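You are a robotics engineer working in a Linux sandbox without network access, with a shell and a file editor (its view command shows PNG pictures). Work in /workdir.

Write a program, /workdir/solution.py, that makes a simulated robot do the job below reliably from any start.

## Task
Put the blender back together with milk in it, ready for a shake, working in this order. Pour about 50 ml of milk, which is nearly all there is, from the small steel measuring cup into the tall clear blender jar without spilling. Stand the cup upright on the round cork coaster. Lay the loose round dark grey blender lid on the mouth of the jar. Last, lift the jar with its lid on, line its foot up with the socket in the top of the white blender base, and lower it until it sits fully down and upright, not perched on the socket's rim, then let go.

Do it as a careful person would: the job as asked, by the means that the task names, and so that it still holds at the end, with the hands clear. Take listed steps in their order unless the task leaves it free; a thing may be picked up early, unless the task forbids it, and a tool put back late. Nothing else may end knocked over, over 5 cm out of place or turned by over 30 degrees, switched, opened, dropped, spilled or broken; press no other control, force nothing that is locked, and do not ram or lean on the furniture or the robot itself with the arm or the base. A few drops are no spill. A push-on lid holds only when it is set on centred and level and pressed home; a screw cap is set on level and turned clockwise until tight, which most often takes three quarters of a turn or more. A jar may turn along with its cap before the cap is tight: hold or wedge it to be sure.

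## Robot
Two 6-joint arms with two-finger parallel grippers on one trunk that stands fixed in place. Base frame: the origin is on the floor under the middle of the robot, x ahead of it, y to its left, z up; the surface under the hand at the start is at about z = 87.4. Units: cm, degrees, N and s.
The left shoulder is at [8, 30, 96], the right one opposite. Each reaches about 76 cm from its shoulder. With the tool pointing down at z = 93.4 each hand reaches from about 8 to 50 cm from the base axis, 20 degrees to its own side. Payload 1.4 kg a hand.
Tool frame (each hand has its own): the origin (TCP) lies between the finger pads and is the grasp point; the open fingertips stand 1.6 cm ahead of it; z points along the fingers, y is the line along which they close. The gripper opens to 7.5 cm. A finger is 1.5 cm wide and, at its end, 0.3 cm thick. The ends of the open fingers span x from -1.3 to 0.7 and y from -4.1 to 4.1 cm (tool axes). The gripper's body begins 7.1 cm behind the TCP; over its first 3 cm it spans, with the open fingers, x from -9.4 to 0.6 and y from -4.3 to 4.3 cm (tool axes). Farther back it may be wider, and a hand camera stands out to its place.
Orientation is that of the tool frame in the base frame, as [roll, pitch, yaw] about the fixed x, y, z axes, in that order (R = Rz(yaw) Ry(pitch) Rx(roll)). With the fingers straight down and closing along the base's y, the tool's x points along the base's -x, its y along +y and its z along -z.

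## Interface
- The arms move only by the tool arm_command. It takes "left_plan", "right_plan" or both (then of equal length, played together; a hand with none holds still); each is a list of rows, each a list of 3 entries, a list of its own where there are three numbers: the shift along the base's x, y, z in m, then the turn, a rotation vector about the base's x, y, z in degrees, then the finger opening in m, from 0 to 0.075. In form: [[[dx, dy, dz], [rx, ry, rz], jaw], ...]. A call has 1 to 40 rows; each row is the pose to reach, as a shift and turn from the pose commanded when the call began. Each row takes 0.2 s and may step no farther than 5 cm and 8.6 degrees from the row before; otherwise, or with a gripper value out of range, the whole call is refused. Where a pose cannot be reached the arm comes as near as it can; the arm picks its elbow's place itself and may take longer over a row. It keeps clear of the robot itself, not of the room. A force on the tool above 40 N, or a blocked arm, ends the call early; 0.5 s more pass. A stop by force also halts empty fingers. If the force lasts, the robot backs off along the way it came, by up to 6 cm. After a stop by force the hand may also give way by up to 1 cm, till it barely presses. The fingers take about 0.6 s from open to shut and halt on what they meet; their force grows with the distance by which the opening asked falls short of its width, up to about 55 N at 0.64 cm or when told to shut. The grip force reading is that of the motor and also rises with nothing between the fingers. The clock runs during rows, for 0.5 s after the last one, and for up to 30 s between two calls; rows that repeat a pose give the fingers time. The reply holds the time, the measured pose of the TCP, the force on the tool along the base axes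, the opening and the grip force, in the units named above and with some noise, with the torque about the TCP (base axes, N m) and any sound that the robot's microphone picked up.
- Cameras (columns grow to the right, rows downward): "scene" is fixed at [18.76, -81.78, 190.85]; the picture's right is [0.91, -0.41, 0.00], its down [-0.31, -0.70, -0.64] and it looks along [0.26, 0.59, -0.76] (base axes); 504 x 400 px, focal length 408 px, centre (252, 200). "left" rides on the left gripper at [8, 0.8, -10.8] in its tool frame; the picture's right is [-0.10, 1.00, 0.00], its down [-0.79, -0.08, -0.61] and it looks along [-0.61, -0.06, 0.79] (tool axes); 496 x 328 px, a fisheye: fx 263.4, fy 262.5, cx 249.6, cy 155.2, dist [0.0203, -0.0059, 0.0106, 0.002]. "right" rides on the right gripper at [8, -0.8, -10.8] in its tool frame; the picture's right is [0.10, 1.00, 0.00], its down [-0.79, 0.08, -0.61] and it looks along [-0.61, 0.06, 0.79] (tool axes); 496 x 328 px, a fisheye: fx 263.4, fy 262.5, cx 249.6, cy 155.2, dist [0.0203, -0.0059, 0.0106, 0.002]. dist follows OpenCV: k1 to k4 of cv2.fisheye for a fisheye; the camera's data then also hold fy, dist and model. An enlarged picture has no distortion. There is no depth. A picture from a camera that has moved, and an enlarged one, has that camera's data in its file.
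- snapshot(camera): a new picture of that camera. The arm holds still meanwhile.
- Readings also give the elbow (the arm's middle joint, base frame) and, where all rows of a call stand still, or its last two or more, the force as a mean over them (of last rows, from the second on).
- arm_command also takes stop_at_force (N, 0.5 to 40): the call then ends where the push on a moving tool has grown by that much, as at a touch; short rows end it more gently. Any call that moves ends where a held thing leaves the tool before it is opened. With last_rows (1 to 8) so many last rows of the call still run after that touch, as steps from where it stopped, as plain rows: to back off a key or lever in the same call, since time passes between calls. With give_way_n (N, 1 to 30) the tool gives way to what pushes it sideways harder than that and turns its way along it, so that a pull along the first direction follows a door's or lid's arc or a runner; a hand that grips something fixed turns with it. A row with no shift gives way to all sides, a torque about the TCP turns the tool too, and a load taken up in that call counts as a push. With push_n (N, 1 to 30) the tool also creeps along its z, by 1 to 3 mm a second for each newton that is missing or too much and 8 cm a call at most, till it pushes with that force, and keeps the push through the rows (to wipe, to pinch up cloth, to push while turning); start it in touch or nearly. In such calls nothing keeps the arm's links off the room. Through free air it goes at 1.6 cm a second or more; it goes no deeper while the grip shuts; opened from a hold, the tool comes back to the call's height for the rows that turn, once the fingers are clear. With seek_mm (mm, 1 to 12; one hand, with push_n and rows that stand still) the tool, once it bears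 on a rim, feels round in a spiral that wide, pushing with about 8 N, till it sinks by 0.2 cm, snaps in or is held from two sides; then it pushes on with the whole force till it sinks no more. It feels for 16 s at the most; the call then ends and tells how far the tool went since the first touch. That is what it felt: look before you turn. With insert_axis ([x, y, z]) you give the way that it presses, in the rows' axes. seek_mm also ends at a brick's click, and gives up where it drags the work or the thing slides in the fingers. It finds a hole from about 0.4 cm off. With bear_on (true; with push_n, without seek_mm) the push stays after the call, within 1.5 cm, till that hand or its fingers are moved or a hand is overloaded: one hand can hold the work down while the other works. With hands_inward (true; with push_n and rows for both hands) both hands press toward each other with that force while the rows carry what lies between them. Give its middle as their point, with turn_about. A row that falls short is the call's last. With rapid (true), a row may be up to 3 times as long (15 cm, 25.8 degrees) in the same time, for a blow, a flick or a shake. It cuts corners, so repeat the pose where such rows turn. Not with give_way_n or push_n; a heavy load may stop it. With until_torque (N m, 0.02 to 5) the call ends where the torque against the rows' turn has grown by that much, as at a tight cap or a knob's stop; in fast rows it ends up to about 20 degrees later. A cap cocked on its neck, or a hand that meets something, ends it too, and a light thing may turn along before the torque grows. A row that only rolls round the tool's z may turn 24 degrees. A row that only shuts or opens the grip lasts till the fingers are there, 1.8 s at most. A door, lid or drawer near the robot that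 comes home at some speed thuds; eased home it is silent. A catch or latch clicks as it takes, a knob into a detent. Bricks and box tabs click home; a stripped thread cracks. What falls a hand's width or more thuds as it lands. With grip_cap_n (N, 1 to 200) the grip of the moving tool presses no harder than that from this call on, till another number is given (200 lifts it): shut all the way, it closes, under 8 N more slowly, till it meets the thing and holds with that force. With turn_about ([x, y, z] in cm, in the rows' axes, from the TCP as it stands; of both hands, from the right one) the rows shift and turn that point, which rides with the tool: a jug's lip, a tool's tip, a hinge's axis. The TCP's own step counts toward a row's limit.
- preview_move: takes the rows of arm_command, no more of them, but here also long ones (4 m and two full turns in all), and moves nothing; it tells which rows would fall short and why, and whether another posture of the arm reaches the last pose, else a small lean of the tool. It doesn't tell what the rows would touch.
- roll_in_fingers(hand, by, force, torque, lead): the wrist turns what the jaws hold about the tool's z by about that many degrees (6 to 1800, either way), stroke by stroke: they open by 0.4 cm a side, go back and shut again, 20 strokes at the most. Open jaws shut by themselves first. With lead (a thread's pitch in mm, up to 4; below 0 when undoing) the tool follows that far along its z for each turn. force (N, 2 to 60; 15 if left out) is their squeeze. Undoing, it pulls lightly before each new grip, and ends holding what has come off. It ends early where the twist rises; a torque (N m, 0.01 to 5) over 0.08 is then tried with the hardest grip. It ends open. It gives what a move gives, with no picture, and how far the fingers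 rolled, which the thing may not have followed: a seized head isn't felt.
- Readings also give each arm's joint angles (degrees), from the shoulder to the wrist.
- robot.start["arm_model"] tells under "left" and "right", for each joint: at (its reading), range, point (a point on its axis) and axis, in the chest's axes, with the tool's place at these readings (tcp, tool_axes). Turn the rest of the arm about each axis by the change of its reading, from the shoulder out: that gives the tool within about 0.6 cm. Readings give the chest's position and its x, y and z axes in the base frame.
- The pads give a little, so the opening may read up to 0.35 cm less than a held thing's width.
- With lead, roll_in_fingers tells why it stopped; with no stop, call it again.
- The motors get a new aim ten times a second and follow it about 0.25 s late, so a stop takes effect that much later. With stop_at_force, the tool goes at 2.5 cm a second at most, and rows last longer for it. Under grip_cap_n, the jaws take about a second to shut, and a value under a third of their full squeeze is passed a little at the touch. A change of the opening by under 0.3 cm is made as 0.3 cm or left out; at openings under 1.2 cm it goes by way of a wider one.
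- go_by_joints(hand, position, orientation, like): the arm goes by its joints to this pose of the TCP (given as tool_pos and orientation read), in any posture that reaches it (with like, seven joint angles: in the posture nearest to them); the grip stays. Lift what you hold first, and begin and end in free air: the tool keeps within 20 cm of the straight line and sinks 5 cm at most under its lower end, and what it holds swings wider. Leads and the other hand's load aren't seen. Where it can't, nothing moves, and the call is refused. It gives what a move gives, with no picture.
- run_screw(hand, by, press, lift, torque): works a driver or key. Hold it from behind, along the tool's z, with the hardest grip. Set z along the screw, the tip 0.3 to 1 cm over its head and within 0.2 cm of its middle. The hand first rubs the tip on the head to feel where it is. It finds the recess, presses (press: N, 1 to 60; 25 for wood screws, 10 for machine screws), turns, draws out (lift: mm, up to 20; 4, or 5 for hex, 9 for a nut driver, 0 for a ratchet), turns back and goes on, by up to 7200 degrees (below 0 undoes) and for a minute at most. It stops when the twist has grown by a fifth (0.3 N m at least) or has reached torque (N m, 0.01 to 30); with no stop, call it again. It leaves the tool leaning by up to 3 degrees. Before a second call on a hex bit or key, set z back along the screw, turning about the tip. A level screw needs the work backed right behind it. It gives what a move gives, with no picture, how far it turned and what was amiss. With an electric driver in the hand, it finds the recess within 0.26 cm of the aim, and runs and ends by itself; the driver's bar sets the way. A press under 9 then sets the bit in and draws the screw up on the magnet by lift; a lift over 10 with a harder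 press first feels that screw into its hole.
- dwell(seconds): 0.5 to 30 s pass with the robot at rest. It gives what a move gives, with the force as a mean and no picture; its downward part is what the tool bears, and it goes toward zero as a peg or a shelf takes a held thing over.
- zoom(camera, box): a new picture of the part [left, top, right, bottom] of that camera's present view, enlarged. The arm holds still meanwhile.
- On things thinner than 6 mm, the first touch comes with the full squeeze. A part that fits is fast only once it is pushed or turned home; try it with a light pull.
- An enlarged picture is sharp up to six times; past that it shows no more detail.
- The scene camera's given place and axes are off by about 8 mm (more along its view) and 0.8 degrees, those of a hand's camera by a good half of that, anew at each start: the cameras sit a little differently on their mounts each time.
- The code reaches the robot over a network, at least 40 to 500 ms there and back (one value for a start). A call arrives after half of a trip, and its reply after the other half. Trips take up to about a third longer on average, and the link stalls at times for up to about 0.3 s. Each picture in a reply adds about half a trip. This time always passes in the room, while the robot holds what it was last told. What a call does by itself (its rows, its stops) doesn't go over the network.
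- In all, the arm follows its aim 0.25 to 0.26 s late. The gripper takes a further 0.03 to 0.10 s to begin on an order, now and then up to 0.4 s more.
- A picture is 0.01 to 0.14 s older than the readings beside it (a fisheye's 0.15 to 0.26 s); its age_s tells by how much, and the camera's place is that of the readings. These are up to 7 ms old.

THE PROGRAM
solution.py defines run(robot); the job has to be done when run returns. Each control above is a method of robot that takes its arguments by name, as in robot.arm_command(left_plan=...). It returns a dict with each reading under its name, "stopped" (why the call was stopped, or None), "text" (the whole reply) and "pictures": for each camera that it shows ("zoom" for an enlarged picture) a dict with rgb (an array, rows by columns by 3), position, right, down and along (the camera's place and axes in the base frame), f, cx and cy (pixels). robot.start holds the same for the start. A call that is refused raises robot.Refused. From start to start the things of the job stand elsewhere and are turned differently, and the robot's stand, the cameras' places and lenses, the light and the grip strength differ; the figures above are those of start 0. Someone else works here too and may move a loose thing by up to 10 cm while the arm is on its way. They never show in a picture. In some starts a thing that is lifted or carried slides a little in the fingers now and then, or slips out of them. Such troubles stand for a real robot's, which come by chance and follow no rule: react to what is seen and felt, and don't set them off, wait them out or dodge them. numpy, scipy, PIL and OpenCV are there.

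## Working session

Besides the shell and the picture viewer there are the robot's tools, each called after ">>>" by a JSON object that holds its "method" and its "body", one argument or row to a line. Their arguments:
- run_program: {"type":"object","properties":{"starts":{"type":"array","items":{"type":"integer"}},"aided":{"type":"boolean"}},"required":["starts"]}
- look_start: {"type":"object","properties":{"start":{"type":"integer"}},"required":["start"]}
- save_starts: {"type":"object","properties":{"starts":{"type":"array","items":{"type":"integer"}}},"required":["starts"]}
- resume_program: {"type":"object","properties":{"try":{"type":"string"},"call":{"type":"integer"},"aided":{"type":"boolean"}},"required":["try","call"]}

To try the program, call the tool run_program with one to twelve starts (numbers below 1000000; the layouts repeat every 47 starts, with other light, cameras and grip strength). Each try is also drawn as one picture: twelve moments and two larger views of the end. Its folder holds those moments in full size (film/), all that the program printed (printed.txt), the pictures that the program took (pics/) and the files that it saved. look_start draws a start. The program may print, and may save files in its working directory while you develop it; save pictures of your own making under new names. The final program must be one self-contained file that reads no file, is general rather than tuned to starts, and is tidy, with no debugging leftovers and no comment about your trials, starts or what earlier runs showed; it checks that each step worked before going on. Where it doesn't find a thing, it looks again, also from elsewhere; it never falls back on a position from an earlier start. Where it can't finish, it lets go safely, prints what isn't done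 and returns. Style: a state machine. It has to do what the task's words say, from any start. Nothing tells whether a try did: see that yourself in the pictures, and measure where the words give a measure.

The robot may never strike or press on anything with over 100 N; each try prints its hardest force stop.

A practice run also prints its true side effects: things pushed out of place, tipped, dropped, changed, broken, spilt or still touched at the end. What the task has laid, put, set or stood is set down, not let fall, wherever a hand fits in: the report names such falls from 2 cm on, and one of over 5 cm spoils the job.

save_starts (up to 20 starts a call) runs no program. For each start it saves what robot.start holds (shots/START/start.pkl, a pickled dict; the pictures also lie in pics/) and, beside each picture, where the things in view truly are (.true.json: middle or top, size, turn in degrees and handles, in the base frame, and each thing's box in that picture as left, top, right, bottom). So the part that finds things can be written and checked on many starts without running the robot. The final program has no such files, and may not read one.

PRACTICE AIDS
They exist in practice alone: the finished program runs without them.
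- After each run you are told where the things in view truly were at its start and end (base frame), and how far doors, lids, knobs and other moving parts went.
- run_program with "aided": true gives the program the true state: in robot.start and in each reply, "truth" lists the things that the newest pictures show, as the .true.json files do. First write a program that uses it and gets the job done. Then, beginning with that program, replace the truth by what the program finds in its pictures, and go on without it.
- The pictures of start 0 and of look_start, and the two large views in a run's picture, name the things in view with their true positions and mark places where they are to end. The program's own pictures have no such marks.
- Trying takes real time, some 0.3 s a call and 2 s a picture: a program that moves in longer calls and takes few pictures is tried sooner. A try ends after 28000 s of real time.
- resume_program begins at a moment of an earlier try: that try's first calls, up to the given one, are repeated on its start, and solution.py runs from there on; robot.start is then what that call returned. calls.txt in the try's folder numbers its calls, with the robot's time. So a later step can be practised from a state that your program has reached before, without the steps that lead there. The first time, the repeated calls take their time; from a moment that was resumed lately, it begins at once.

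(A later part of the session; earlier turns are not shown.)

```bash
cd /workdir; cat src/p60_outlines.py; cat src/p50_camera.py
```

```text
# ---------------------------------------------------------------- finding things by their outlines


def edge(points, thick=0.0, seen_from=(0, 0), dark=0.0, weight=1.0):
    """Rows of an outline. Each holds a place and its direction, the offset from there to the silhouette
    of a round body, two directions from which the edge shows, the side that is darker, and a weight."""
    columns = [points, unit(np.gradient(points, axis=0)), *seen_from]
    numbers = np.broadcast_arrays(thick, dark * weight, weight * (dark == 0), points[:, 0])[:3]
    return np.c_[np.hstack([np.broadcast_to(c, points.shape) for c in columns]), np.transpose(numbers)]


def hoop(radius, z, half=0, above=0, step=0.6, **kind):
    """A level circle, or its near (1) or far (-1) half, as seen from above (1) or below (-1)."""
    n = int(2 * np.pi * radius / step)
    return edge(ring(radius, z, n), seen_from=(half * ring(1, 0, n), above * UP), **kind)


def flanks(line, radius, step=0.6, dark=0.0, **kind):
    """Both silhouettes of a round body along a line."""
    rows = along(np.c_[line, np.broadcast_to(radius, len(line))], step)
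    return np.vstack([edge(rows[:, :3], s * rows[:, 3], dark=s * dark, **kind) for s in (1, -1)])


def upright_line(*heights):
    return np.outer(heights, UP)


def raised(outline, height):
    return outline + np.r_[0, 0, height, np.zeros(outline.shape[1] - 3)]


CUP_HANDLE = along([[5.0, -0.7, 5.1], [11.45, -1.0, 5.1], [12.15, -0.7, 5.1], [12.45, 0, 5.1],
                    [12.15, 0.7, 5.1], [11.45, 1.0, 5.1], [5.0, 0.7, 5.1]], 0.4)
CUP_OUTLINE = np.vstack([hoop(3.82, 5.08, half=1, thick=0.1, step=0.4), hoop(3.82, 5.08, half=-1, above=1, thick=0.1),
                         hoop(3.82, 5.08, above=1, thick=-0.09, step=0.4), hoop(3.52, 0.12, half=1),
                         flanks(upright_line(0.5, 4.7), [3.56, 3.79], 0.4)])
FOOT_OUTLINE = np.vstack([hoop(4.76, 0, half=1, above=1, dark=1, step=0.4),
                          flanks(upright_line(0.2, 2.2), 4.78, dark=1),
                          hoop(4.84, 3.15, half=1, weight=0.5), hoop(5.6, 4.5, half=1, weight=0.5)])
GLASS_OUTLINE = np.vstack([FOOT_OUTLINE, flanks(upright_line(5.5, 21.5), [5.84, 7.18])])
HANDLE_OUTLINE = flanks(JAR_HANDLE, TUBE, 0.4)
LID_OUTLINE = np.vstack([hoop(7.4, 1.69, half=1), hoop(7.4, 1.69, half=-1, above=1, dark=1),
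                         hoop(7.3, 0.86, half=1, weight=0.5), hoop(7.3, 0.86, half=-1, above=-1, dark=-1),
                         hoop(1.98, 4.28, above=1, step=0.4), hoop(1.98, 1.76, half=1, above=1, step=0.4, weight=0.5),
                         flanks(upright_line(2.0, 4.1), KNOB, 0.4, seen_from=(0, UP))])

# For each thing the part that looks the same from all round, and the part that tells its heading.
OUTLINES = {
    "cup": (CUP_OUTLINE, edge(CUP_HANDLE)),
    "jar": (np.vstack([GLASS_OUTLINE, hoop(7.1, 22.05), hoop(4.8, 3.0, half=-1, above=1, dark=1)]), HANDLE_OUTLINE),
    "closed jar": (np.vstack([GLASS_OUTLINE, raised(LID_OUTLINE, LID_ON_JAR[2, 3])]), HANDLE_OUTLINE),
    "lid": (LID_OUTLINE, None),
    "coaster": (hoop(4.76, COASTER_TOP, step=0.4), None),
    "base": (np.vstack([hoop(SOCKET_INNER, SOCKET_RIM), hoop(SOCKET_OUTER, SOCKET_RIM),
                        hoop(SOCKET_INNER, SOCKET_FLOOR, half=-1, above=1, weight=0.5),
                        flanks(upright_line(SOCKET_FLOOR + 0.3, SOCKET_RIM - 0.2), SOCKET_OUTER, 0.4)]), None),
}


# The least scores of these parts at which a thing counts as seen, and a ball (x, z, radius) around it.
LEAST = {"cup": (0.36, 0.30), "jar": (0.27, 0.20), "closed jar": (0.36, 0.20),
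         "lid": (0.39,), "coaster": (0.5,), "base": (0.36,)}
BOUNDS = {"cup": (4, 3, 9.5), "jar": (1, 11, 15), "closed jar": (1, 12, 16),
          "lid": (0, 2, 9), "coaster": (0, 0, 7), "base": (0, 15, 8)}

# Balls that cover the parts of a thing through which nothing shows, and the edge of the wall cupboard.
LID_COVER = np.vstack([np.c_[ring(5.3, 1.3, 10), np.full(10, 2.3)], [0, 0, 1.8, 3.4]])
CUP_COVER = np.vstack([np.c_[ring(2.5, 1.0, 12), np.full(12, 1.7)], [0, 0, 2.7, 4.3]])
COVERS = {"cup": CUP_COVER, "lid": LID_COVER, "jar": np.array([[0, 0, 2.2, 5.8]]),
          "closed jar": np.vstack([moved_balls(LID_ON_JAR, LID_COVER), [0, 0, 2.2, 5.8]]),
          "kitchen": along([[-1.5, -40, 51, 6], [-1.5, 60, 51, 6]], 3.0)}
DIRECTIONS = unit(np.random.default_rng(0).normal(size=(200, 3)))


def bounds(name, T, margin=0.0):
    x, z, radius = BOUNDS[name]
    return placed(T, [[x, 0, z]])[0], radius + margin


def silhouette(X, way, radius, eye):
    """Where the sight grazes a round body that runs along the way through X."""
    aside = np.cross(way, eye - X)
    return X + radius * aside / np.sqrt(np.maximum((aside * aside).sum(-1, keepdims=True) - radius ** 2, 1.0))


def whole(name):
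    return np.vstack([part for part in OUTLINES[name] if part is not None])


class Look:
    """The direction of the edges in a view, whatever their contrast, except where balls hide them."""

    BLURS = np.array([0.6, 1.0, 1.5, 2.2, 3.3, 5.0])

    def __init__(self, view, balls=()):
        self.view, self.blurred = view, {}
        log = np.log(view.rgb.astype(np.float32) + 12)
        grey, colour = log.mean(2), cv2.GaussianBlur(log[..., 0] - log[..., 2], (0, 0), 1.0)
        fine = cv2.GaussianBlur(grey, (0, 0), 0.5) - 0.8 * cv2.GaussianBlur(grey, (0, 0), 1.5)
        slopes = [cv2.Scharr(c, -1, 1, 0) + 1j * cv2.Scharr(c, -1, 0, 1) for c in (fine, colour, grey)]
        power = np.abs(slopes[0]) ** 2 + np.abs(slopes[1]) ** 2
        either = (slopes[0] ** 2 + slopes[1] ** 2) / (power + 2 * np.median(power) + 1e-6)
        signed = slopes[2] / np.sqrt(np.abs(slopes[2]) ** 2 + 4 * np.median(np.abs(slopes[2]) ** 2) + 1e-6)
        self.maps = np.dstack([either.real, either.imag, signed.real, signed.imag]).astype(np.float32)
        self.free = np.ones(grey.shape, np.float32)
        for *centre, radius in balls:
            sight = unit(centre - view.eye)
            if sight @ view.T[:3, 2] > 0.2:
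                across = unit(np.cross(sight, view.T[:3, 0]))
                rim = centre + ring(radius, 0, 12) @ [across, np.cross(sight, across), sight]
                cv2.fillConvexPoly(self.free, view.project(rim).round().astype(np.int32), 0)

    def _lookup(self, uv, pixels):
        blur = self.BLURS[np.abs(self.BLURS - pixels).argmin()]
        if blur not in self.blurred:
            soft = cv2.GaussianBlur(self.maps, (0, 0), blur)
            self.blurred[blur] = np.pad(np.dstack([soft * self.free[..., None], self.free]), ((1, 1), (1, 1), (0, 0)))
        u, v = (np.clip(uv[..., i] + 1.5, 0, self.view.size[i] + 1).astype(int) for i in (0, 1))
        return self.blurred[blur][v, u]

    def match(self, outline, T, grain, like):
        """Summed agreement of the outline at the poses T with the edges, and the summed weight that shows.

        Each piece counts by its length in the picture; which pieces face the camera goes by the poses in like.
        """
        view = self.view
        X, way = placed(T, outline[:, :3]), outline[:, 3:6] @ np.swapaxes(T[..., :3, :3], -1, -2)
        to_eye = ((view.eye - like[..., None, :3, 3]) @ like[..., :3, :3]) - outline[:, :3]
        far = np.linalg.norm(to_eye, axis=-1)
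        facing, level = ((to_eye * outline[:, i:i + 3]).sum(-1) / far for i in (6, 9))
        shows = (facing >= 0) & ((level > 0.08) | (outline[:, 11] == 0))
        length = np.sqrt(np.maximum(1 - ((to_eye * outline[:, 3:6]).sum(-1) / far) ** 2, 0))
        length *= shows * np.minimum(np.linalg.norm(view.eye - like[..., None, :3, 3], axis=-1) / far, 1.5)
        X = silhouette(X, way, outline[:, 12:13], view.eye)
        uv = view.project(X)
        dx, dy = np.moveaxis(unit(view.project(X + 0.05 * way) - uv), -1, 0)
        c, s, gx, gy, free = np.moveaxis(self._lookup(uv, grain * view.focal[0] / far[0].mean()), -1, 0)
        dark, plain = outline[:, 13] * length, outline[:, 14] * length
        found = plain * (c * (dy * dy - dx * dx) - 2 * s * dx * dy) + dark * (gy * dx - gx * dy)
        return found.sum(-1), ((plain + np.abs(dark)) * free).sum(-1)


def matched(looks, outline, poses, grain=0.03, like=None):
    """For each pose, the shares of an outline that lie on edges and that show; edges are blurred by grain cm."""
    sums = [np.sum([look.match(outline, some, grain, some if like is None else like[None]) for look in looks], 0)
            for some in np.array_split(poses, len(poses) // 400 + 1)]
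    return np.hstack(sums) / np.abs(outline[:, 13:]).sum()


def agreement(looks, outline, poses, grain=0.03):
    """How well what shows of an outline lies on the edges at each pose, up to 1."""
    found, showing = matched(looks, outline, poses, grain)
    return found / np.maximum(showing, 0.4)


def score(looks, outline, T):
    return agreement(looks, outline, T[None])[0]


def missing(looks, name, T):
    """Whether enough of a thing's place shows, but not the thing."""
    found, showing = matched(looks, OUTLINES[name][0], T[None], 0.06)[:, 0]
    return showing > 0.3 and found < 0.45 * LEAST[name][0] * showing


def best_places(looks, outline, T, xs, ys, count=1):
    """The best distinct poses among those shifted from T over a level grid."""
    poses = shifted(T, np.dstack(np.meshgrid(xs, ys, 0.0)))
    step = xs[1] - xs[0]
    found = agreement(looks, outline, poses.reshape(-1, 4, 4), 0.6 * step).reshape(poses.shape[:2])
    peaks = found == maximum_filter(found, int(2.5 / step))
    return poses[peaks][np.argsort(-found[peaks])[:count]]


def search_widely(looks, outline, T, frame, spread):
    """The best pose that is found by polishing the best of many wild guesses around T."""
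    x = np.random.default_rng(0).normal(size=(12000, 6)) * spread
    poses = frame @ pose(turn(x[:, 3:]), x[:, :3]) @ inv(frame) @ T
    guesses = poses[np.argsort(-matched(looks, outline[::3], poses, 0.4)[0])[:5]]
    fits = np.array([polish(looks, outline, guess, frame, np.minimum(spread, [1, 1, 1, 5, 5, 5])) for guess in guesses])
    return fits[matched(looks, outline, fits)[0].argmax()]


def polish(looks, outline, T, frame, spread):
    """The best pose near T, by the cross-entropy method; spread is that of shifts and turns in the frame."""
    rng, spread, local = np.random.default_rng(0), np.asarray(spread, float), inv(frame) @ T
    mean, cov = np.zeros(6), np.eye(6)

    def poses_of(x):
        return frame @ pose(turn(x[..., 3:] * spread[3:]), x[..., :3] * spread[:3]) @ local

    for _ in range(12):
        x = rng.multivariate_normal(mean, cov, 70 * np.count_nonzero(spread))
        poses = poses_of(x)
        grain = 0.3 * placed(poses, outline[::8, :3]).std(0).mean()
        found = matched(looks, outline, poses, grain, poses_of(mean))[0] - 0.002 * (x * x) @ (spread > 0)
        best = x[np.argsort(-found)[:len(x) // 7]]
        mean, cov = best.mean(0), 0.8 * np.cov(best.T) + 0.2 * cov
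    return poses_of(mean)


def fit_standing(looks, name, T, reach):
    """The pose of a standing thing within reach of T, and how sure that is: from 1 on it counts as seen."""
    body, handle = OUTLINES[name]
    steps = np.arange(-reach, reach + 0.01, 0.15 + reach / 80)
    T = best_places(looks, body, T, steps, steps)[0]
    T = polish(looks, body, T, T, [0.15, 0.15, 0, 0, 0, 0])
    if handle is not None:
        poses = T @ standing(0, 0, 0, np.arange(0, 360, 0.7))
        T = poses[matched(looks, handle, poses, 0.08)[0].argmax()]
        T = polish(looks, whole(name), T, T, [0.05, 0.05, 0, 0, 0, 0.7])
    return T, min(score(looks, part, T) / least for part, least in zip(OUTLINES[name], LEAST[name]))


def milk_seen(looks, cup):
    """Millilitres in a standing cup, from the height at which the milk meets the far wall; None if unclear."""
    levels, arc, sums = np.arange(CUP_FLOOR - 0.1, 3.2, 0.02), edge(ring(CUP_INNER, 0, 120)[32:89]), 0
    for look in looks:
        T = polish([look], whole("cup"), cup, cup, [0.25, 0.25, 0, 0, 0, 1.0])
        poses = standing(T[0, 3], T[1, 3], T[2, 3] + levels, bearing(look.view.eye - T[:3, 3]))
        sums = sums + matched([look], arc, poses)[0] * (score([look], CUP_OUTLINE, T) > LEAST["cup"][0])
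    level = np.average(levels, weights=np.exp((sums - sums.max()) / 0.02))
    return np.pi * CUP_INNER ** 2 * max(level - CUP_FLOOR, 0) if sums.max() > 0.25 else None


def tilt_that_leaves(millilitres):
    """The tilt at which the cup holds no more than this."""
    tilts, x = np.arange(90, 20, -0.5), np.linspace(-CUP_INNER, CUP_INNER, 200)
    depth = np.maximum(CUP_HEIGHT - CUP_FLOOR - np.outer(np.tan(np.radians(tilts)), CUP_INNER - x), 0)
    return np.interp(millilitres, depth @ np.sqrt(CUP_INNER ** 2 - x * x) * 2 * (x[1] - x[0]), tilts)


# ---------------------------------------------------------------- pictures


class View:
    """A picture with its lens and the pose T of its camera (x right, y down, z along)."""

    def __init__(self, picture, T=None):
        self.rgb = np.ascontiguousarray(picture["rgb"])
        self.grey = cv2.cvtColor(self.rgb, cv2.COLOR_RGB2GRAY).astype(np.float32)
        u, _, vt = np.linalg.svd(np.array([picture["right"], picture["down"], picture["along"]]).T)
        self.given = pose(u @ vt, picture["position"])
        self.T = self.given if T is None else T
        self.focal = np.array([picture["f"], picture.get("fy", picture["f"])])
        self.centre = np.array([picture["cx"], picture["cy"]]) - 0.5
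        self.fisheye = np.array(picture["dist"]) if picture.get("model") == "fisheye" else None
        self.size = np.array(self.grey.shape[::-1])

    @property
    def eye(self):
        return self.T[:3, 3]

    def _stretch(self, angle):
        return 1 + np.polyval(np.r_[self.fisheye[::-1], 0], angle * angle)

    def project(self, X, T=None):
        T = self.T if T is None else T
        d = (X - T[:3, 3]) @ T[:3, :3]
        if self.fisheye is None:
            return d[..., :2] / np.maximum(d[..., 2:], 1e-3) * self.focal + self.centre
        r = np.hypot(d[..., 0], d[..., 1]) + 1e-9
        angle = np.minimum(np.arctan2(r, d[..., 2]), 1.6)
        return d[..., :2] * (angle * self._stretch(angle) / r)[..., None] * self.focal + self.centre

    def ground(self, X, T):
        """Where points seen on the counter lie if the camera stands at T instead."""
        d = (X - self.eye) @ self.T[:3, :3] @ T[:3, :3].T
        return T[:3, 3] + d * (COUNTER - T[2, 3]) / d[..., 2:]

    def inside(self, uv, border=2):
        return ((uv > border) & (uv < self.size - 1 - border)).all(-1)


def hidden(eye, X, balls, margin=0.3):
    """Which of the points X (n, 3) lie behind one of the balls, seen from the eye."""
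    far = np.linalg.norm(X - eye, axis=-1, keepdims=True)
    c = balls[:, :3] - eye
    depth = (X - eye) / far @ c.T
    aside = (c * c).sum(-1) - depth ** 2
    return ((depth > 0.5) & (depth < far) & (aside < (balls[:, 3] + margin) ** 2)).any(-1)


class CounterMap:
    """The counter's grain seen from above by the scene camera; hand pictures are located on it."""

    CELL = 0.125
    CORNER = np.array([28.0, -80.0])
    GRID = np.dstack(np.meshgrid(np.arange(28, 84, CELL), np.arange(-80, 52, CELL), COUNTER))

    def __init__(self, views):
        grey, self.known = np.zeros(self.GRID.shape[:2], np.float32), np.zeros(self.GRID.shape[:2], bool)
        for view in views:
            top, seen = self._from_above(view)
            grey[seen] = top[seen]
            self.known |= seen
        self.grain = self._grain(grey, self.known)
        self.sift = cv2.SIFT_create(contrastThreshold=0.03)
        self.spots, self.marks = self._features(self.grain, self.known)

    def _points(self, cells):
        return np.c_[np.asarray(cells) * self.CELL + self.CORNER, np.full(len(cells), COUNTER)]

    def _from_above(self, view):
        uv = view.project(self.GRID).astype(np.float32)
        top = cv2.remap(view.grey, uv, None, cv2.INTER_CUBIC)
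        d = self.GRID - view.eye
        pixel = (d * d).sum(-1) / np.abs(d[..., 2]) / view.focal[0]
        return top, view.inside(uv) & (pixel < 0.55) & (top > 0.3 * np.percentile(view.grey, 80))

    @staticmethod
    def _grain(grey, seen):
        weight, log = seen.astype(np.float32), np.log(np.maximum(grey, 8))
        mean = cv2.GaussianBlur(log * weight, (0, 0), 12) / (cv2.GaussianBlur(weight, (0, 0), 12) + 1e-6)
        return np.clip(128 + 260 * cv2.GaussianBlur((log - mean) * weight, (0, 0), 1.2), 0, 255).astype(np.uint8)

    def _features(self, grain, seen):
        keys, marks = self.sift.detectAndCompute(grain, cv2.erode(seen.astype(np.uint8), np.ones((7, 7))))
        return np.array([k.pt for k in keys]), marks

    def _feature_pairs(self, view):
        top, seen = self._from_above(view)
        spots, marks = self._features(self._grain(top, seen), seen)
        if len(spots) < 12:
            return [], []
        near = cdist(spots, self.spots) < 12 / self.CELL
        unlike = cdist(marks, self.marks) + 1e4 * ~near
        best, rows = np.argsort(unlike, 1)[:, :2], np.arange(len(spots))
        good = unlike[rows, best[:, 0]] < 0.85 * unlike[rows, best[:, 1]]
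        if good.sum() < 12:
            return [], []
        a, b = spots[good], self.spots[best[good, 0]]
        agree = cv2.findHomography(a, b, cv2.RANSAC, 3.0, maxIters=5000)[1].ravel() > 0
        return a[agree], b[agree]

    def _patch_pairs(self, view, half=12, search=5):
        top, seen = self._from_above(view)
        grain, wide = self._grain(top, seen), half + search
        usable = cv2.blur((seen & self.known).astype(np.float32), (2 * half + 1,) * 2) > 0.95
        a, b = [], []
        for y, x in np.argwhere(usable[wide:-wide:half, wide:-wide:half]) * half + wide:
            c = cv2.matchTemplate(self.grain[y - wide:y + wide + 1, x - wide:x + wide + 1],
                                  grain[y - half:y + half + 1, x - half:x + half + 1], cv2.TM_CCOEFF_NORMED)
            _, best, _, (i, j) = cv2.minMaxLoc(c)
            if best < 0.8 or min(i, j) == 0 or max(i, j) == 2 * search:
                continue
            c = c[j - 1:j + 2, i - 1:i + 2]
            mixed = (c[2, 2] + c[0, 0] - c[2, 0] - c[0, 2]) / 4
            curve = np.array([[c[1, 2] + c[1, 0] - 2 * best, mixed], [mixed, c[2, 1] + c[0, 1] - 2 * best]])
            if np.linalg.eigvalsh(curve).max() < -0.01:
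                slope = np.array([c[1, 2] - c[1, 0], c[2, 1] - c[0, 1]]) / 2
                a.append([x, y])
                b.append(np.array([x + i - search, y + j - search]) - np.linalg.solve(curve, slope))
        return a, b

    def locate(self, view):
        """Corrects view.T by the grain. Gives the matched pixels and places, or None."""
        for pairs in (self._feature_pairs, self._patch_pairs, self._patch_pairs):
            a, b = pairs(view)
            if len(a) < 20:
                return None
            uv, X, T = view.project(self._points(a)), self._points(b), view.T
            fit = least_squares(lambda x: (view.project(X, nudge(T, x)) - uv).ravel(), np.zeros(6),
                                loss="cauchy", f_scale=0.5)
            view.T = nudge(T, fit.x)
        good = np.linalg.norm(fit.fun.reshape(-1, 2), axis=1) < 1.0
        return (uv[good], X[good]) if good.sum() >= 45 else None
```

```bash
cd /workdir; cat dev/lib.py | head -60; sed -n 1,278p src/p70_senses.py
```

```text
import glob, sys, pickle, json, os, time
exec(''.join(open(f).read() for f in sorted(glob.glob('/workdir/src/p*.py'))), globals())
np.set_printoptions(precision=2, suppress=True, linewidth=170)
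def load(s): return pickle.load(open(f'/workdir/shots/{s}/start.pkl','rb'))
def truth(s): return {x['name']:x for x in json.load(open(f'/workdir/shots/{s}/pics/000_scene.true.json'))['things']}
def tile(ims,n,path='/workdir/dev/a.png'):
    ims=list(ims); h=max(i.shape[0] for i in ims); w=max(i.shape[1] for i in ims)
    ims=[np.dstack([i]*3) if i.ndim==2 else i for i in ims]
    ims=[cv2.copyMakeBorder(i,0,h-i.shape[0],0,w-i.shape[1],0) for i in ims]
    while len(ims)%n: ims.append(ims[0]*0)
    cv2.imwrite(path,np.vstack([np.hstack(ims[i:i+n]) for i in range(0,len(ims),n)])[...,::-1])
def mkview(d):
    v=View.__new__(View); v.__dict__.update(d); return v
def data(s,run='029'):
    d=pickle.load(open(f'/workdir/runs/{run}_start{s}/data.pkl','rb')); return d['th'],[mkview(x) for x in d['strips']],{k:mkview(x) for k,x in d['views'].items()}
SS=[0,2,5,8,11,12,17,19,23,27,31,38]
def small(im,f): return cv2.resize(im,None,fx=f,fy=f,interpolation=cv2.INTER_AREA)
def draw(view,outline,T,f=2,col=(255,0,0),im=None):
    im=cv2.resize(view.rgb,None,fx=f,fy=f,interpolation=cv2.INTER_CUBIC) if im is None else im
    X=placed(T,outline[:,:3]); way=outline[:,3:6]@T[:3,:3].T; te=(view.eye-T[:3,3])@T[:3,:3]-outline[:,:3]
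    sh=((te*outline[:,6:9]).sum(-1)>=0)&((te*outline[:,9:12]).sum(-1)>=0); X=silhouette(X,way,outline[:,12:13],view.eye)
    for u,v in (view.project(X)[sh]+0.5)*f-0.5: cv2.circle(im,(int(u*16),int(v*16)),12,col,-1,cv2.LINE_AA,4)
    return im
exec(open('/workdir/dev/x_common.py').read())
class FakeRobot:
    def __init__(s,start): s.start=start
def layout(s):
    st=load(s); arms=[Arm(FakeRobot(st),h) for h in ('right','left')]
    return true_things(json.load(open(f'/workdir/shots/{s}/pics/000_scene.true.json'))['things']),arms,np.array(st['pictures']['scene']['position'])
def fmt(T): return '(%.0f,%.0f,%.0f)'%(T[0,3],T[1,3],heading_of(T))
def gname(name,g):
    if name=='jar': return 'b%.0f/l%.0f/z%.0f'%(wrapped(bearing(g.T[:3,2])-180),np.degrees(np.arccos(-g.T[2,2])),g.T[2,3])
    return ('rim' if g.cost>=2 else 'hdl')+'%.0f'%np.degrees(np.arccos(-g.T[2,2]))
def getlook(run,i):
    d=pickle.load(open(f'/workdir/runs/{run}/look{i:03d}.pkl','rb')); d['looks']=[]
    for x in d['views']:
        v=mkview(x); l=Look(v); l.free=(x['free'] if x['free'].ndim==2 else np.unpackbits(x['free'])[:l.free.size].reshape(l.free.shape)).astype(np.float32); d['looks'].append(l)
    return d
def overlay(l,o,T,f=1.3,im=None,col=(255,0,0)):
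    if im is None:
        im=l.view.rgb.copy(); im[l.free==0,2]=np.minimum(im[l.free==0,2].astype(int)+50,255); im=cv2.resize(im,None,fx=f,fy=f,interpolation=cv2.INTER_CUBIC)
    return draw(l.view,o,T,f,col,im)
def getjob(path):
    d=pickle.load(open('/workdir/runs/'+path,'rb')); J=Job.__new__(Job); J.robot=None
    def made(cls,x): o=cls.__new__(cls); o.__dict__.update(x); return o
    J.arms=[made(Arm,dict(a,robot=None)) for a in d.pop('_arms')]; J.scene,*J.strips=[made(View,v) for v in d.pop('_views')]
    h=d.pop('_held'); J.held=h and Held(h[0],J.arms[h[1]],Grip(*h[2]) if isinstance(h[2],tuple) else GRIPS[h[0]][min(h[2],len(GRIPS[h[0]])-1)],h[3]); J.way_out=None; J.failed_grips=[]; J.__dict__.update(d); return J
def getpic(run,n):
    f=glob.glob(f'/workdir/runs/{run}/pics/{n:03d}_*.png')[0]; p=json.load(open(f[:-3]+'json')); p['rgb']=cv2.imread(f)[...,::-1]; return View(p),f[:-4].split('_')[-1]
def rebuilt(run,J,name,nz,nh):
    z,_=getpic(run,nz); z.T=J.scene.T@inv(J.scene.given)@z.given
    h,hand=getpic(run,nh); arm=[a for a in J.arms if a.hand==hand][0]
    for a in J.arms: a.q=PARKED.copy()*1.0
    arm.q=inverse(hand,h.T@inv(arm.mount)); arm.width={'cup':4.6,'lid':6.8}.get(name,3.6); h.T=arm.camera()
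    return [J.look_at(v,name,J.things[name]) for v in (z,h)],arm
# ---------------------------------------------------------------- moving about and looking

# T is the pose of the thing in the tool's frame.
Held = namedtuple("Held", "name arm grip T")


class Moved(Trouble):
    """A thing is no longer where it was seen."""


class Askew(Trouble):
    """A thing has turned so far in the fingers that it has to be taken anew."""


class Lost(Trouble):
    """A thing is seen nowhere, by any camera."""


class Body:
    """Both arms and the three cameras, with what is known of the things."""

    STRIPS = [(50, -46), (50, -13), (50, 20)]
    SIGHT = unit(np.array([0, -0.25, 1.0]))

    def __init__(self, robot):
        self.robot, self.rng = robot, np.random.default_rng(0)
        self.arms = [Arm(robot, hand) for hand in SIDE]
        self.scene = View(robot.start["pictures"]["scene"])
        self.things, self.held, self.calibrated = {}, None, False
        # Things that have left their places, and those that only a hand's camera has seen.
        self.lost, self.unwatched = set(), set()

    def other(self, arm):
        return self.arms[arm is self.arms[0]]

    def free_arms(self):
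        return [arm for arm in self.arms if not self.held or arm is not self.held.arm]

    def held_pose(self):
        return self.held.arm.tool() @ self.held.T

    def in_way_of(self, arm):
        """Balls of the other arm and of what it holds."""
        balls = self.other(arm).balls()
        if self.held and self.held.arm is not arm:
            return np.vstack([balls, moved_balls(self.held_pose(), SKIN[self.held.name])])
        return balls

    def travel(self, arm, path, step, angle, pauses=()):
        """Follows a path. Before it, and at some distances from its end, it looks whether anything has moved."""
        left = np.linalg.norm(path[:, :3, 3] - path[-1, :3, 3], axis=1)
        for leg in np.split(path, sorted({np.argmax(left < far) for far in pauses if left[0] > far + 3})):
            self.watch()
            arm.follow(leg, step, angle)

    def reach(self, arm, postures, pauses=()):
        """Goes to the first of the postures to which there is a way; tells whether there was one."""
        for q in postures[:3]:
            path = arm.route(q, self.things, self.in_way_of(arm), self.rng)
            if path is not None:
                self.travel(arm, path, 4.5, 8.0, pauses)
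                return True
        return False

    def go(self, arm, q, pauses=()):
        if not self.reach(arm, [q, q], pauses):
            raise Trouble(f"there is no free way for the {arm.hand} arm")

    def park(self, *arms):
        for arm in arms or self.free_arms():
            if np.abs(arm.q - PARKED).max() > 5:
                self.go(arm, PARKED)

    def viewpoints(self, arm, name, T, distances, slopes):
        """Free postures from which the hand's camera sees a thing, nearest first."""
        middle, radius = bounds(name, T)
        low, high = [-130, -15, -50, distances[0]], [130, 80, 50, distances[1]]
        heading, lean, roll, far = self.rng.uniform(low, high, (8000, 4)).T
        cameras = (pose(pointing(heading, lean, roll)) @ arm.mount)[:, :3, :3]
        sight = cameras @ self.SIGHT
        eyes, slope = middle - far[:, None] * sight, -np.degrees(np.arcsin(sight[:, 2]))
        q = arm.joints(pose(cameras, eyes) @ inv(arm.mount))
        fine = np.flatnonzero((arm.room(q) > 8) & (slope > slopes[0]) & (slope < slopes[1]))[:600]
        rays = np.linspace(np.c_[eyes[fine], np.ones(len(fine))], np.r_[middle, radius / 3], 14, axis=1)[:, :11]
        clear = np.minimum(room_gap(rays, without(self.things, name, "coaster"), worktop=False),
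                           ball_gap(rays, self.other(arm).balls())) > 0
        fine = fine[clear & (arm.gap(q[fine], arm.jaw, self.things, self.in_way_of(arm)) > 3.5)]
        cost = np.linalg.norm(q[fine] - arm.q, axis=1) - 3 * np.minimum(arm.room(q[fine]), 20) + 3 * far[fine]
        return q[fine[np.argsort(cost)]]

    def post(self, arm, name, T, distances, slopes):
        """Brings a hand's camera to where it sees a thing. Gives the arm, or None if it does not get there."""
        return arm if self.reach(arm, self.viewpoints(arm, name, T, distances, slopes)) else None

    def enlarged(self, camera, wide, *regions):
        """The part of a camera's wide view that holds some balls, each a middle and a radius."""
        uv = wide.project(np.vstack([middle + radius * DIRECTIONS for middle, radius in regions]))
        span = np.clip(np.ptp(uv, axis=0), wide.size / 6, wide.size)
        low = np.clip((uv.min(0) + uv.max(0) - span) / 2, 0, wide.size - span)
        reply = self.robot.zoom(camera=camera, box=[int(c) for c in np.r_[low, low + span]])
        view = View(reply["pictures"]["zoom"])
        view.T = wide.T @ inv(wide.given) @ view.given
        return view

    def strips(self):
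        return [self.enlarged("scene", self.scene, (np.array([x, y, COUNTER + 2]), 22)) for x, y in self.STRIPS]

    def hand_view(self, arm):
        return View(self.robot.snapshot(camera=arm.hand)["pictures"][arm.hand], arm.camera())

    def look_at(self, view, name, T):
        """The edges of a view, without those of the arms and the other things in front of a thing."""
        things = {**self.things, self.held.name: self.held_pose()} if self.held else self.things
        covers = [moved_balls(at, COVERS[other]) for other, at in without(things, name).items() if other in COVERS]
        balls = np.vstack([arm.balls() for arm in self.arms] + covers)
        far = np.linalg.norm(balls[:, :3] - view.eye, axis=1)
        return Look(view, balls[(far > balls[:, 3] + 1.5) & (far < np.linalg.norm(bounds(name, T)[0] - view.eye) + 4)])

    def looks(self, name, T, reach=2.0, hand=None, helper=None):
        """Looks at a thing by the scene camera, the camera of the working hand and, enlarged, that of a helper."""
        region = bounds(name, T, reach)
        views = [self.enlarged("scene", self.scene, region)]
        if hand:
            views.append(self.hand_view(hand))
        if helper:
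            views.append(self.enlarged(helper.hand, self.hand_view(helper), region))
        return [self.look_at(view, name, T) for view in views]

    def gone(self):
        """The things that are missing from their places, though these can be seen."""
        things = without(self.things, "kitchen", *self.lost, *self.unwatched)
        if not things:
            return []
        overview = self.enlarged("scene", self.scene, *(bounds(*thing) for thing in things.items()))
        return [name for name, T in things.items()
                if missing([self.look_at(overview, name, T)], name, T) and missing(self.looks(name, T), name, T)]

    def watch(self):
        gone = self.gone()
        if gone:
            raise Moved(f"the {gone[0]} has moved")

    def note(self, name, T):
        self.things[name] = T
        self.lost.discard(name)
        self.unwatched.discard(name)

    def refine(self, name, **cameras):
        """Measures a known thing afresh; tells whether it is seen about where it was."""
        T, (body, handle) = self.things[name], OUTLINES[name]
        looks = self.looks(name, T, **cameras)
        T = polish(looks, whole(name), T, T, [0.4, 0.4, 0, 0, 0, 0 if handle is None else 1.5])
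        seen = score(looks, body, T) > LEAST[name][0]
        if seen:
            self.note(name, T)
        return seen

    def taken(self, name, T):
        """Whether another thing is known to stand at a place."""
        others = without(self.things, name, "kitchen", *self.lost)
        return any(apart(T, at) < 6 and {name, other} != {"cup", "coaster"} for other, at in others.items())

    def spot(self, name, T, reach, helper=None):
        """Notes where a thing stands, and how it is turned, if it is seen within reach of T; tells whether it is."""
        looks, outline = self.looks(name, T, reach, helper=helper)[-1:], whole(name)
        T, sure = fit_standing(looks, name, T, reach)
        if self.taken(name, T):
            return False
        if reach > 4:
            return sure > 0.7 and self.spot(name, T, 0.8, helper)
        if not self.calibrated:
            # The camera's pose is uncertain, so the thing may seem to lean, or to be nearer or farther.
            frame = pose(looks[0].view.T[:3, :3], bounds(name, T)[0])
            seeming = polish(looks, outline, T, frame, [0.2, 0.2, 2.0, 1.0, 1.0, 0.7])
            sure = max(sure, score(looks, outline, seeming) / LEAST[name][0])
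        if sure >= 1:
            self.note(name, T)
        return sure >= 1

    def see_askew(self, name, **cameras):
        """Measures a thing that may sit too high or tilted on another; tells whether it is seen."""
        T, outline = self.things[name], whole(name)
        looks = self.looks(name, T, 4.0, **cameras)
        spread = np.array([0.2, 0.2, 0.15, 1.0, 1.0, 0 if OUTLINES[name][1] is None else 2.0])
        guesses = ((T, 1), (T, 4), (shifted(T, SOCKET_DEPTH * UP), 4))
        fits = np.array([polish(looks, outline, guess, guess, wider * spread) for guess, wider in guesses])
        best = fits[(matched(looks, outline, fits)[0] - [0, 0.03, 0.05]).argmax()]
        seen = score(looks, outline, best) > LEAST[name][0]
        if len(looks) == 1:
            # One camera hardly tells how far away the thing is.
            sight = unit(bounds(name, best)[0] - self.scene.eye)
            best = shifted(best, np.clip((T - best)[:3, 3] @ sight, -2, 2) * sight)
        if seen:
            self.note(name, best)
        return seen

    def spot_near(self, name):
        T = self.things[name]
        return self.see_askew(name) if T[2, 3] > COUNTER + 1 else self.spot(name, T, 12)

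    def candidates(self, name):
        """The likeliest places for a thing anywhere on the counter."""
        if name == "base":
            views = [self.enlarged("scene", self.scene, (np.array([76, -22, COUNTER + 16]), 26))]
            spans = (60, 92), (-50, 5)
        else:
            views, spans = self.strips(), ((30, 72), (-70, 45))
        looks = [self.look_at(view, name, standing(60, 0, COUNTER)) for view in views]
        x, y = (np.arange(*span, 0.3) for span in spans)
        places = best_places(looks, OUTLINES[name][0][::3], standing(0, 0, COUNTER), x, y, 12)
        fits = [fit_standing(looks, name, T, 0.5) for T in places if not self.taken(name, T)]
        return [T for T, _ in sorted(fits, key=lambda fit: -fit[1])[:3]]

    def look_closely(self, name, T):
        """Looks for a thing around T with the hands' cameras; tells whether it is seen."""
        for arm in sorted(self.free_arms(), key=lambda a: -SIDE[a.hand] * T[1, 3]):
            if self.post(arm, name, T, (35, 50), (45, 80)) or self.post(arm, name, T, (40, 70), (20, 45)):
                seen = self.spot(name, T, 12, arm)
                if seen:
                    self.unwatched.add(name)
                self.park(arm)
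                if seen:
                    return True
        return False

    def find(self, name):
        """Finds a thing that is not in hand: where it was, near there, anywhere, and then with the hands' cameras."""
        if self.held and self.held.name == name:
            return
        if name in self.things:
            if self.refine(name) or name in self.lost and self.spot_near(name):
                return
            self.park()
            if self.refine(name) or self.spot_near(name):
                return
        self.lost.add(name)
        self.park()
        guesses = self.candidates(name)
        if any(self.spot(name, T, 1.5) for T in guesses):
            return
        sweep = [standing(48, y, COUNTER) for y in (-45, -25, -5, 15)] * (name != "base")
        places = ([self.things[name]] if name in self.things else []) + guesses[:1] + sweep
        if not any(self.look_closely(name, T) for T in places):
            raise Lost(f"the {name} is not to be found")

    def calibration_postures(self, arm, count):
        """Postures that show the counter to the hand's camera and differ as much as may be."""
        q = self.rng.uniform(JOINT_LOW, JOINT_HIGH, (60000, 6))
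        q[:, 0] = self.rng.uniform(-25, 55, len(q))
        q = q[joint_room(q) > 12]
        C = arm.camera(q)
        sight, high = C[:, :3, :3] @ self.SIGHT, C[:, 2, 3] - COUNTER
        x, y, _ = (C[:, :3, 3] - sight * (high / sight[:, 2])[:, None] - self.things["kitchen"][:3, 3]).T
        q = q[(sight[:, 2] < -0.55) & (high > 15) & (x > -34) & (x < -18) & (y > -25) & (y < 45)]
        q = q[arm.gap(q, WIDE, self.things) > 5.5]
        chosen = [q[0]]
        while len(chosen) < count:
            chosen.append(q[cdist(q / q.std(0), chosen / q.std(0)).min(1).argmax()])
        return chosen

    def sight_counter(self, arm, counter, found):
        """Adds to found pictures of the counter from many postures, each located on the counter's map."""
        for _ in range(3):
            if len(found) >= 6:
                break
            todo = self.calibration_postures(arm, 8)
            while todo and len(found) < 8:
                if self.reach(arm, [todo.pop(cdist([arm.q], todo).argmin())]):
                    view = self.hand_view(arm)
                    match = counter.locate(view)
                    if match:
                        some = self.rng.permutation(len(match[0]))[:60]
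                        found.append((arm, arm.q, view, match[0][some], match[1][some]))
        self.park(arm)
        if len(found) < 4:
            raise Trouble(f"the {arm.hand} camera does not recognise the counter")
```

```bash
cd /workdir; ls runs/066_start1001/pics/*.png | sed 's/.*\///' | tail -75 | tr '\n' ' '; cat runs/066_start1001/pics/460_zoom.json; cat src/p80_hands.py
```

```text
286_zoom.png 287_zoom.png 288_zoom.png 292_zoom.png 295_zoom.png 297_zoom.png 299_zoom.png 300_right.png 307_zoom.png 308_right.png 312_zoom.png 313_zoom.png 314_right.png 317_zoom.png 318_zoom.png 319_right.png 321_zoom.png 322_zoom.png 323_right.png 325_zoom.png 326_zoom.png 327_right.png 330_zoom.png 331_zoom.png 332_right.png 336_zoom.png 337_right.png 344_zoom.png 345_zoom.png 346_right.png 351_zoom.png 352_right.png 361_zoom.png 362_zoom.png 363_right.png 364_zoom.png 365_zoom.png 367_zoom.png 370_zoom.png 372_zoom.png 373_right.png 383_zoom.png 384_right.png 388_zoom.png 389_zoom.png 390_right.png 393_zoom.png 394_zoom.png 395_right.png 404_zoom.png 405_zoom.png 406_right.png 414_zoom.png 415_zoom.png 416_right.png 417_zoom.png 418_zoom.png 419_right.png 421_zoom.png 422_left.png 423_zoom.png 424_zoom.png 425_left.png 426_zoom.png 430_zoom.png 431_left.png 432_zoom.png 445_zoom.png 446_left.png 447_zoom.png 453_zoom.png 456_zoom.png 458_zoom.png 459_zoom.png 460_zoom.png {"position": [22.14, -94.39, 171.57], "right": [0.9383, -0.3458, 0.0], "down": [-0.215, -0.5836, -0.7831], "along": [0.2708, 0.7348, -0.6219], "f": 966.1, "cx": -22.2, "cy": 274.2, "age_s": 0.025}# ---------------------------------------------------------------- taking, carrying and putting down

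# Weight in N and the place of its centre.
LOADS = {"cup": (1.2, [1, 0, 2]), "lid": (1.0, [0, 0, 1.3]),
         "jar": (5.5, [0.5, 0, 9]), "closed jar": (6.4, [0.5, 0, 11])}
# What a thing is meant to rest on, and how high that is.
RESTS = {"cup": ("coaster", COASTER_TOP), "lid": ("jar", LID_ON_JAR[2, 3]), "closed jar": ("base", SOCKET_FLOOR)}
# Shifts and turns of a thing in the fingers, in the tool's axes: the usual ones and those when it swings round.
SLIDE, SWING = np.array([0.25, 0.12, 0.25, 1.2, 3.0, 1.2]), np.array([1.5, 0.5, 1.0, 10.0, 25.0, 5.0])
PAUSES = (24, 11)
# Centimetres a row at which a thing is carried.
PACE = {"cup": 1.5, "lid": 2.0, "jar": 2.5, "closed jar": 2.5}


class Hands(Body):
    """Handles one thing at a time."""

    def __init__(self, robot):
        super().__init__(robot)
        self.failed_grips, self.misses, self.way_out = [], 0, None

    def plan(self, name, finish_with, finish_from=lambda poses: np.zeros(len(poses))):
        T = self.held_pose() if self.held else self.things[name]

        def usable(arm, grip):
            if self.held:
                return 0.0 if arm is self.held.arm and grip is self.held.grip else np.inf
            failures = sum(arm is a and grip is g for a, g in self.failed_grips)
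            return grip_strain(arm, grip, T[None], without(self.things, name))[0] + 1.0 * failures

        pairs = list(product(self.arms, GRIPS[name])) + ([(self.held.arm, self.held.grip)] if self.held else [])
        move = plan_move(name, T, pairs, self.things, finish_with, finish_from, usable)
        if not np.isfinite(move.cost):
            raise Trouble(f"no grip on the {name} leads to its goal")
        return move

    def make(self, name, move):
        """Takes the thing if need be, and puts it down where the move says; tells whether it is now in hand."""
        if not self.held:
            self.take(name, move.arm, move.grip)
        if move.place is not None:
            self.set_down(move.place)
        return self.held is not None

    def see_from(self, arm, name):
        """The pose of a thing as the hand that waits before it has to go by; where in doubt, by its camera alone."""
        T, turning = self.things[name], 0 if OUTLINES[name][1] is None else 1.5
        both = self.looks(name, T, hand=arm)
        for looks, spread, enough in ((both, [0.3, 0.3, 0.15], 0.8), (both[1:], [0.4, 0.4, 0.4], 1.1)):
            seen = polish(looks, whole(name), T, T, spread + [0, 0, turning])
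            shares = [score(looks, part, seen) / least for part, least in zip(OUTLINES[name], LEAST[name])]
            if min(shares[-1], np.mean(shares)) > enough * 0.8 ** self.misses:
                return seen
        self.look_again(name)
        raise Moved(f"the {name} is not where the hand went for it")

    def look_again(self, name):
        """Measures a thing that a hand has missed, for it has either moved or been seen wrongly."""
        self.misses += 1
        self.park()
        self.spot_near(name)
        if self.things[name][2, 3] < COUNTER + 1:
            self.look_closely(name, self.things[name])

    def take(self, name, arm, grip):
        self.park(self.other(arm))
        arm.set_jaw(grip.jaw)
        planned = self.things[name]
        self.failed_grips.append((arm, grip))
        self.go(arm, arm.joints(planned @ shifted(grip.T, grip.back)), PAUSES)
        T = self.see_from(arm, name)
        self.way_out = arm, T[:3, :3] @ grip.back, grip.jaw
        arm.settle(T @ shifted(grip.T, grip.back), 0.2)
        arm.follow([T @ shifted(grip.T, 0.25 * grip.back)], 1.5)
        arm.follow([T @ grip.T], 0.8)
        arm.settle(T @ grip.T)
        arm.set_jaw(0)
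        if not grip.widths[0] < arm.width < grip.widths[1]:
            self.withdraw()
            self.look_again(name)
            raise Trouble(f"the fingers did not close on the {name} as they should")
        self.held, self.misses, self.way_out = Held(name, arm, grip, inv(arm.tool()) @ T), 0, None
        del self.things[name]
        self.lift(shifted(T, LIFT * UP))
        self.check_grip()
        self.hold_at(shifted(T, LIFT * UP))
        self.failed_grips.pop()

    def holds(self):
        return self.held.arm.width > 0.6 * self.held.grip.widths[0]

    def feel_held(self):
        if not self.holds():
            raise Trouble(f"the {self.held.name} has slipped out of the fingers")

    def see_held(self, helper=None):
        """Measures how the thing sits in the fingers, for it may have slid."""
        self.feel_held()
        name, arm, _, _ = self.held
        T, outline = self.held_pose(), whole(name)
        looks = self.looks(name, T, hand=None if helper else arm, helper=helper)
        fits = np.array([polish(looks, outline, T, arm.tool(), wider * SLIDE) for wider in (1, 2, 4)])
        best = fits[(matched(looks, outline, fits)[0] - [0, 0.01, 0.03]).argmax()]
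        if score(looks, outline, best) < 0.8 * LEAST[name][0]:
            fits = np.array([best, search_widely(looks, outline, T, arm.tool(), SWING)])
            best = fits[(agreement(looks, outline, fits) - [0, 0.15]).argmax()]
        if score(looks, outline, best) > 0.7 * LEAST[name][0]:
            self.held = self.held._replace(T=inv(arm.tool()) @ best)

    def check_grip(self, helper=None):
        """Looks at the held thing; if it has slid far, the plans have to be made anew for the grip as it now is."""
        self.see_held(helper)
        name, _, grip, T = self.held
        slide, turned_by = T @ grip.T, angle_between(inv(T), grip.T)
        if np.linalg.norm(slide[:3, 3]) > 2.0 or turned_by > 7:
            self.held = self.held._replace(grip=regripped(grip, inv(T)))
            raise (Askew if turned_by > 18 else Moved)(f"the {name} has slid in the fingers")

    def watch(self):
        super().watch()
        if self.held:
            self.check_grip()

    def bring(self, *poses, step=1.0, angle=2.5, touching=False):
        """Moves the held thing straight through some poses."""
        self.held.arm.follow([T @ inv(self.held.T) for T in poses], step, angle, touching)
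        self.feel_held()

    def hold_at(self, T):
        self.held.arm.settle(T @ inv(self.held.T), 0.15 + 0.015 * self.held.arm.load[3])

    def carry(self, goal):
        """Takes the held thing around all obstacles to a pose, as upright as it is there.

        Where there is such a way, it stays over the counter and does not pass over the floor.
        """
        name, arm, _, in_tool = self.held
        self.park(self.other(arm))
        now, lean, others = self.held_pose(), inv(upright(goal)) @ goal, self.in_way_of(arm)
        start = shifted(upright(now) @ lean, np.clip(0.4 * angle_between(now, upright(now) @ lean) - 1, 0, 8) * UP)
        heading = heading_of(upright(now))
        room = min(arm.room(arm.joints(np.array([start, goal]) @ inv(in_tool))).min() - 0.5, -3)

        def tools(states):
            return standing(*states.T) @ lean @ inv(in_tool)

        def gap_of(states):
            q, skin = arm.joints(tools(states)), moved_balls(standing(*states.T) @ lean, SKIN[name])
            gaps = [arm.gap(q, arm.width, self.things, others), room_gap(skin, self.things),
                    ball_gap(skin, others) - 2, box_distance(skin[..., :3], TRUNK).min(-1),
                    ball_gap(skin, arm.balls(q)[:, -len(UPPER_BALLS):])]
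            return np.where((arm.room(q) > room) & (states[:, 0] > least_x), np.minimum.reduce(gaps), -99)

        short = wrapped(heading_of(upright(goal)) - heading)
        inside = min(start[0, 3], goal[0, 3], self.things["kitchen"][0, 3] + COUNTER_EDGE + 7) - 0.5
        for change, least_x in product((short, short - 360 * np.sign(short)), (inside, inside - 4, -np.inf)):
            states = find_route(np.r_[start[:3, 3], heading], np.r_[goal[:3, 3], heading + change],
                                np.array([1, 1, 1, 4.0]), np.array([9, 10, 9, 25.0]), gap_of, self.rng)
            if states is not None:
                self.travel(arm, tools(states), PACE[name], 2 * PACE[name], PAUSES)
                return self.watch()
        raise Trouble(f"there is no free way for the {name}")

    def hover(self, T, helper=None):
        """Holds the thing exactly at a pose, going by how it is seen to sit in the fingers."""
        for _ in range(3):
            self.check_grip(helper)
            near = self.held.arm.miss(T @ inv(self.held.T)) < 0.6
            self.hold_at(T)
            if near:
                return

    def lift(self, T):
        weight, centre = LOADS[self.held.name]
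        self.held.arm.bear(weight, placed(self.held.T, [centre])[0])
        self.bring(T, step=0.8)

    def lower(self, T):
        """Lowers the thing to where it should rest and lets its support take the weight."""
        self.bring(shifted(T, -0.2 * UP), step=0.3)
        self.held.arm.bear(0)
        if self.held_pose()[2, 3] - T[2, 3] > 1.7:
            self.lift(shifted(T, LIFT * UP))
            self.hold_at(shifted(T, LIFT * UP))
            raise Trouble(f"the {self.held.name} came to rest too high")

    def feel_down(self, poses, height):
        """Slides the held thing through the poses until it has sunk below a height."""
        for T in poses:
            if self.held_pose()[2, 3] > height:
                self.bring(T, step=0.4, angle=1.0, touching=True)

    def resting(self, name, T):
        """Where a thing comes to stand that leaves the hand at T."""
        under, height = RESTS.get(name, (None, 0))
        on_it = under in self.things and apart(T, self.things[under]) < 3
        heading = 0 if OUTLINES[name][1] is None else heading_of(upright(T))
        return standing(T[0, 3], T[1, 3], COUNTER + on_it * height, heading)

    def let_go(self):
        name, arm, grip, _ = self.held
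        self.things[name], self.held = self.resting(name, self.held_pose()), None
        self.way_out = arm, regripped(grip, arm.tool()).back, grip.jaw
        self.withdraw()

    def withdraw(self):
        """Opens the hand that is at a thing and draws it back."""
        (arm, way, jaw), self.way_out = self.way_out, None
        arm.relax()
        arm.set_jaw(jaw)
        arm.follow([shifted(arm.tool(), way)], 1.2)

    def right_jar(self):
        """Rights a jar that leans on the edge of its foot, by letting it turn in a light grip."""
        arm = self.held.arm
        arm.set_jaw(0, LIGHT_GRIP)
        try:
            for _ in range(8):
                T = self.held_pose()
                if tilt_of(T) < 10:
                    break
                T = T @ rocking(-T[2, :3], -min(tilt_of(T), 8))
                T[2, 3] = COUNTER + FOOT * np.sin(np.radians(tilt_of(T)))
                arm.follow([pose(arm.tool(arm.meant)[:3, :3], (T @ inv(self.held.T))[:3, 3])], 0.5, touching=True)
                self.held = self.held._replace(T=inv(arm.tool()) @ T)
                self.see_held()
        finally:
            arm.set_jaw(0)
        if tilt_of(self.held_pose()) > 14:
            raise Trouble("the jar does not come upright")

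    def set_down(self, T):
        name, arm, _, _ = self.held
        self.carry(shifted(T, LIFT * UP))
        self.hover(shifted(T, LIFT * UP))
        self.hold_at(shifted(T, 1.0 * UP))
        self.lower(T)
        if tilt_of(T) > 5:
            self.right_jar()
        self.let_go()
        if not self.refine(name, hand=arm):
            self.find(name)

    def put_aside(self):
        """Stands the held thing on the nearest free place that the hand reaches."""
        name, arm, grip, _ = self.held
        angles = (0, 10, 20, 30, 40) if "jar" in name else (0,)
        places, costs = map(np.concatenate, zip(*(leaning_places(name, arm, grip, self.things, a) for a in angles)))
        costs += apart(places, self.held_pose()) / 10
        if not np.isfinite(costs).any():
            raise Trouble(f"there is no free place for the {name}")
        self.failed_grips.append((arm, grip))
        self.set_down(places[(costs + self.rng.random(len(costs))).argmin()])
```

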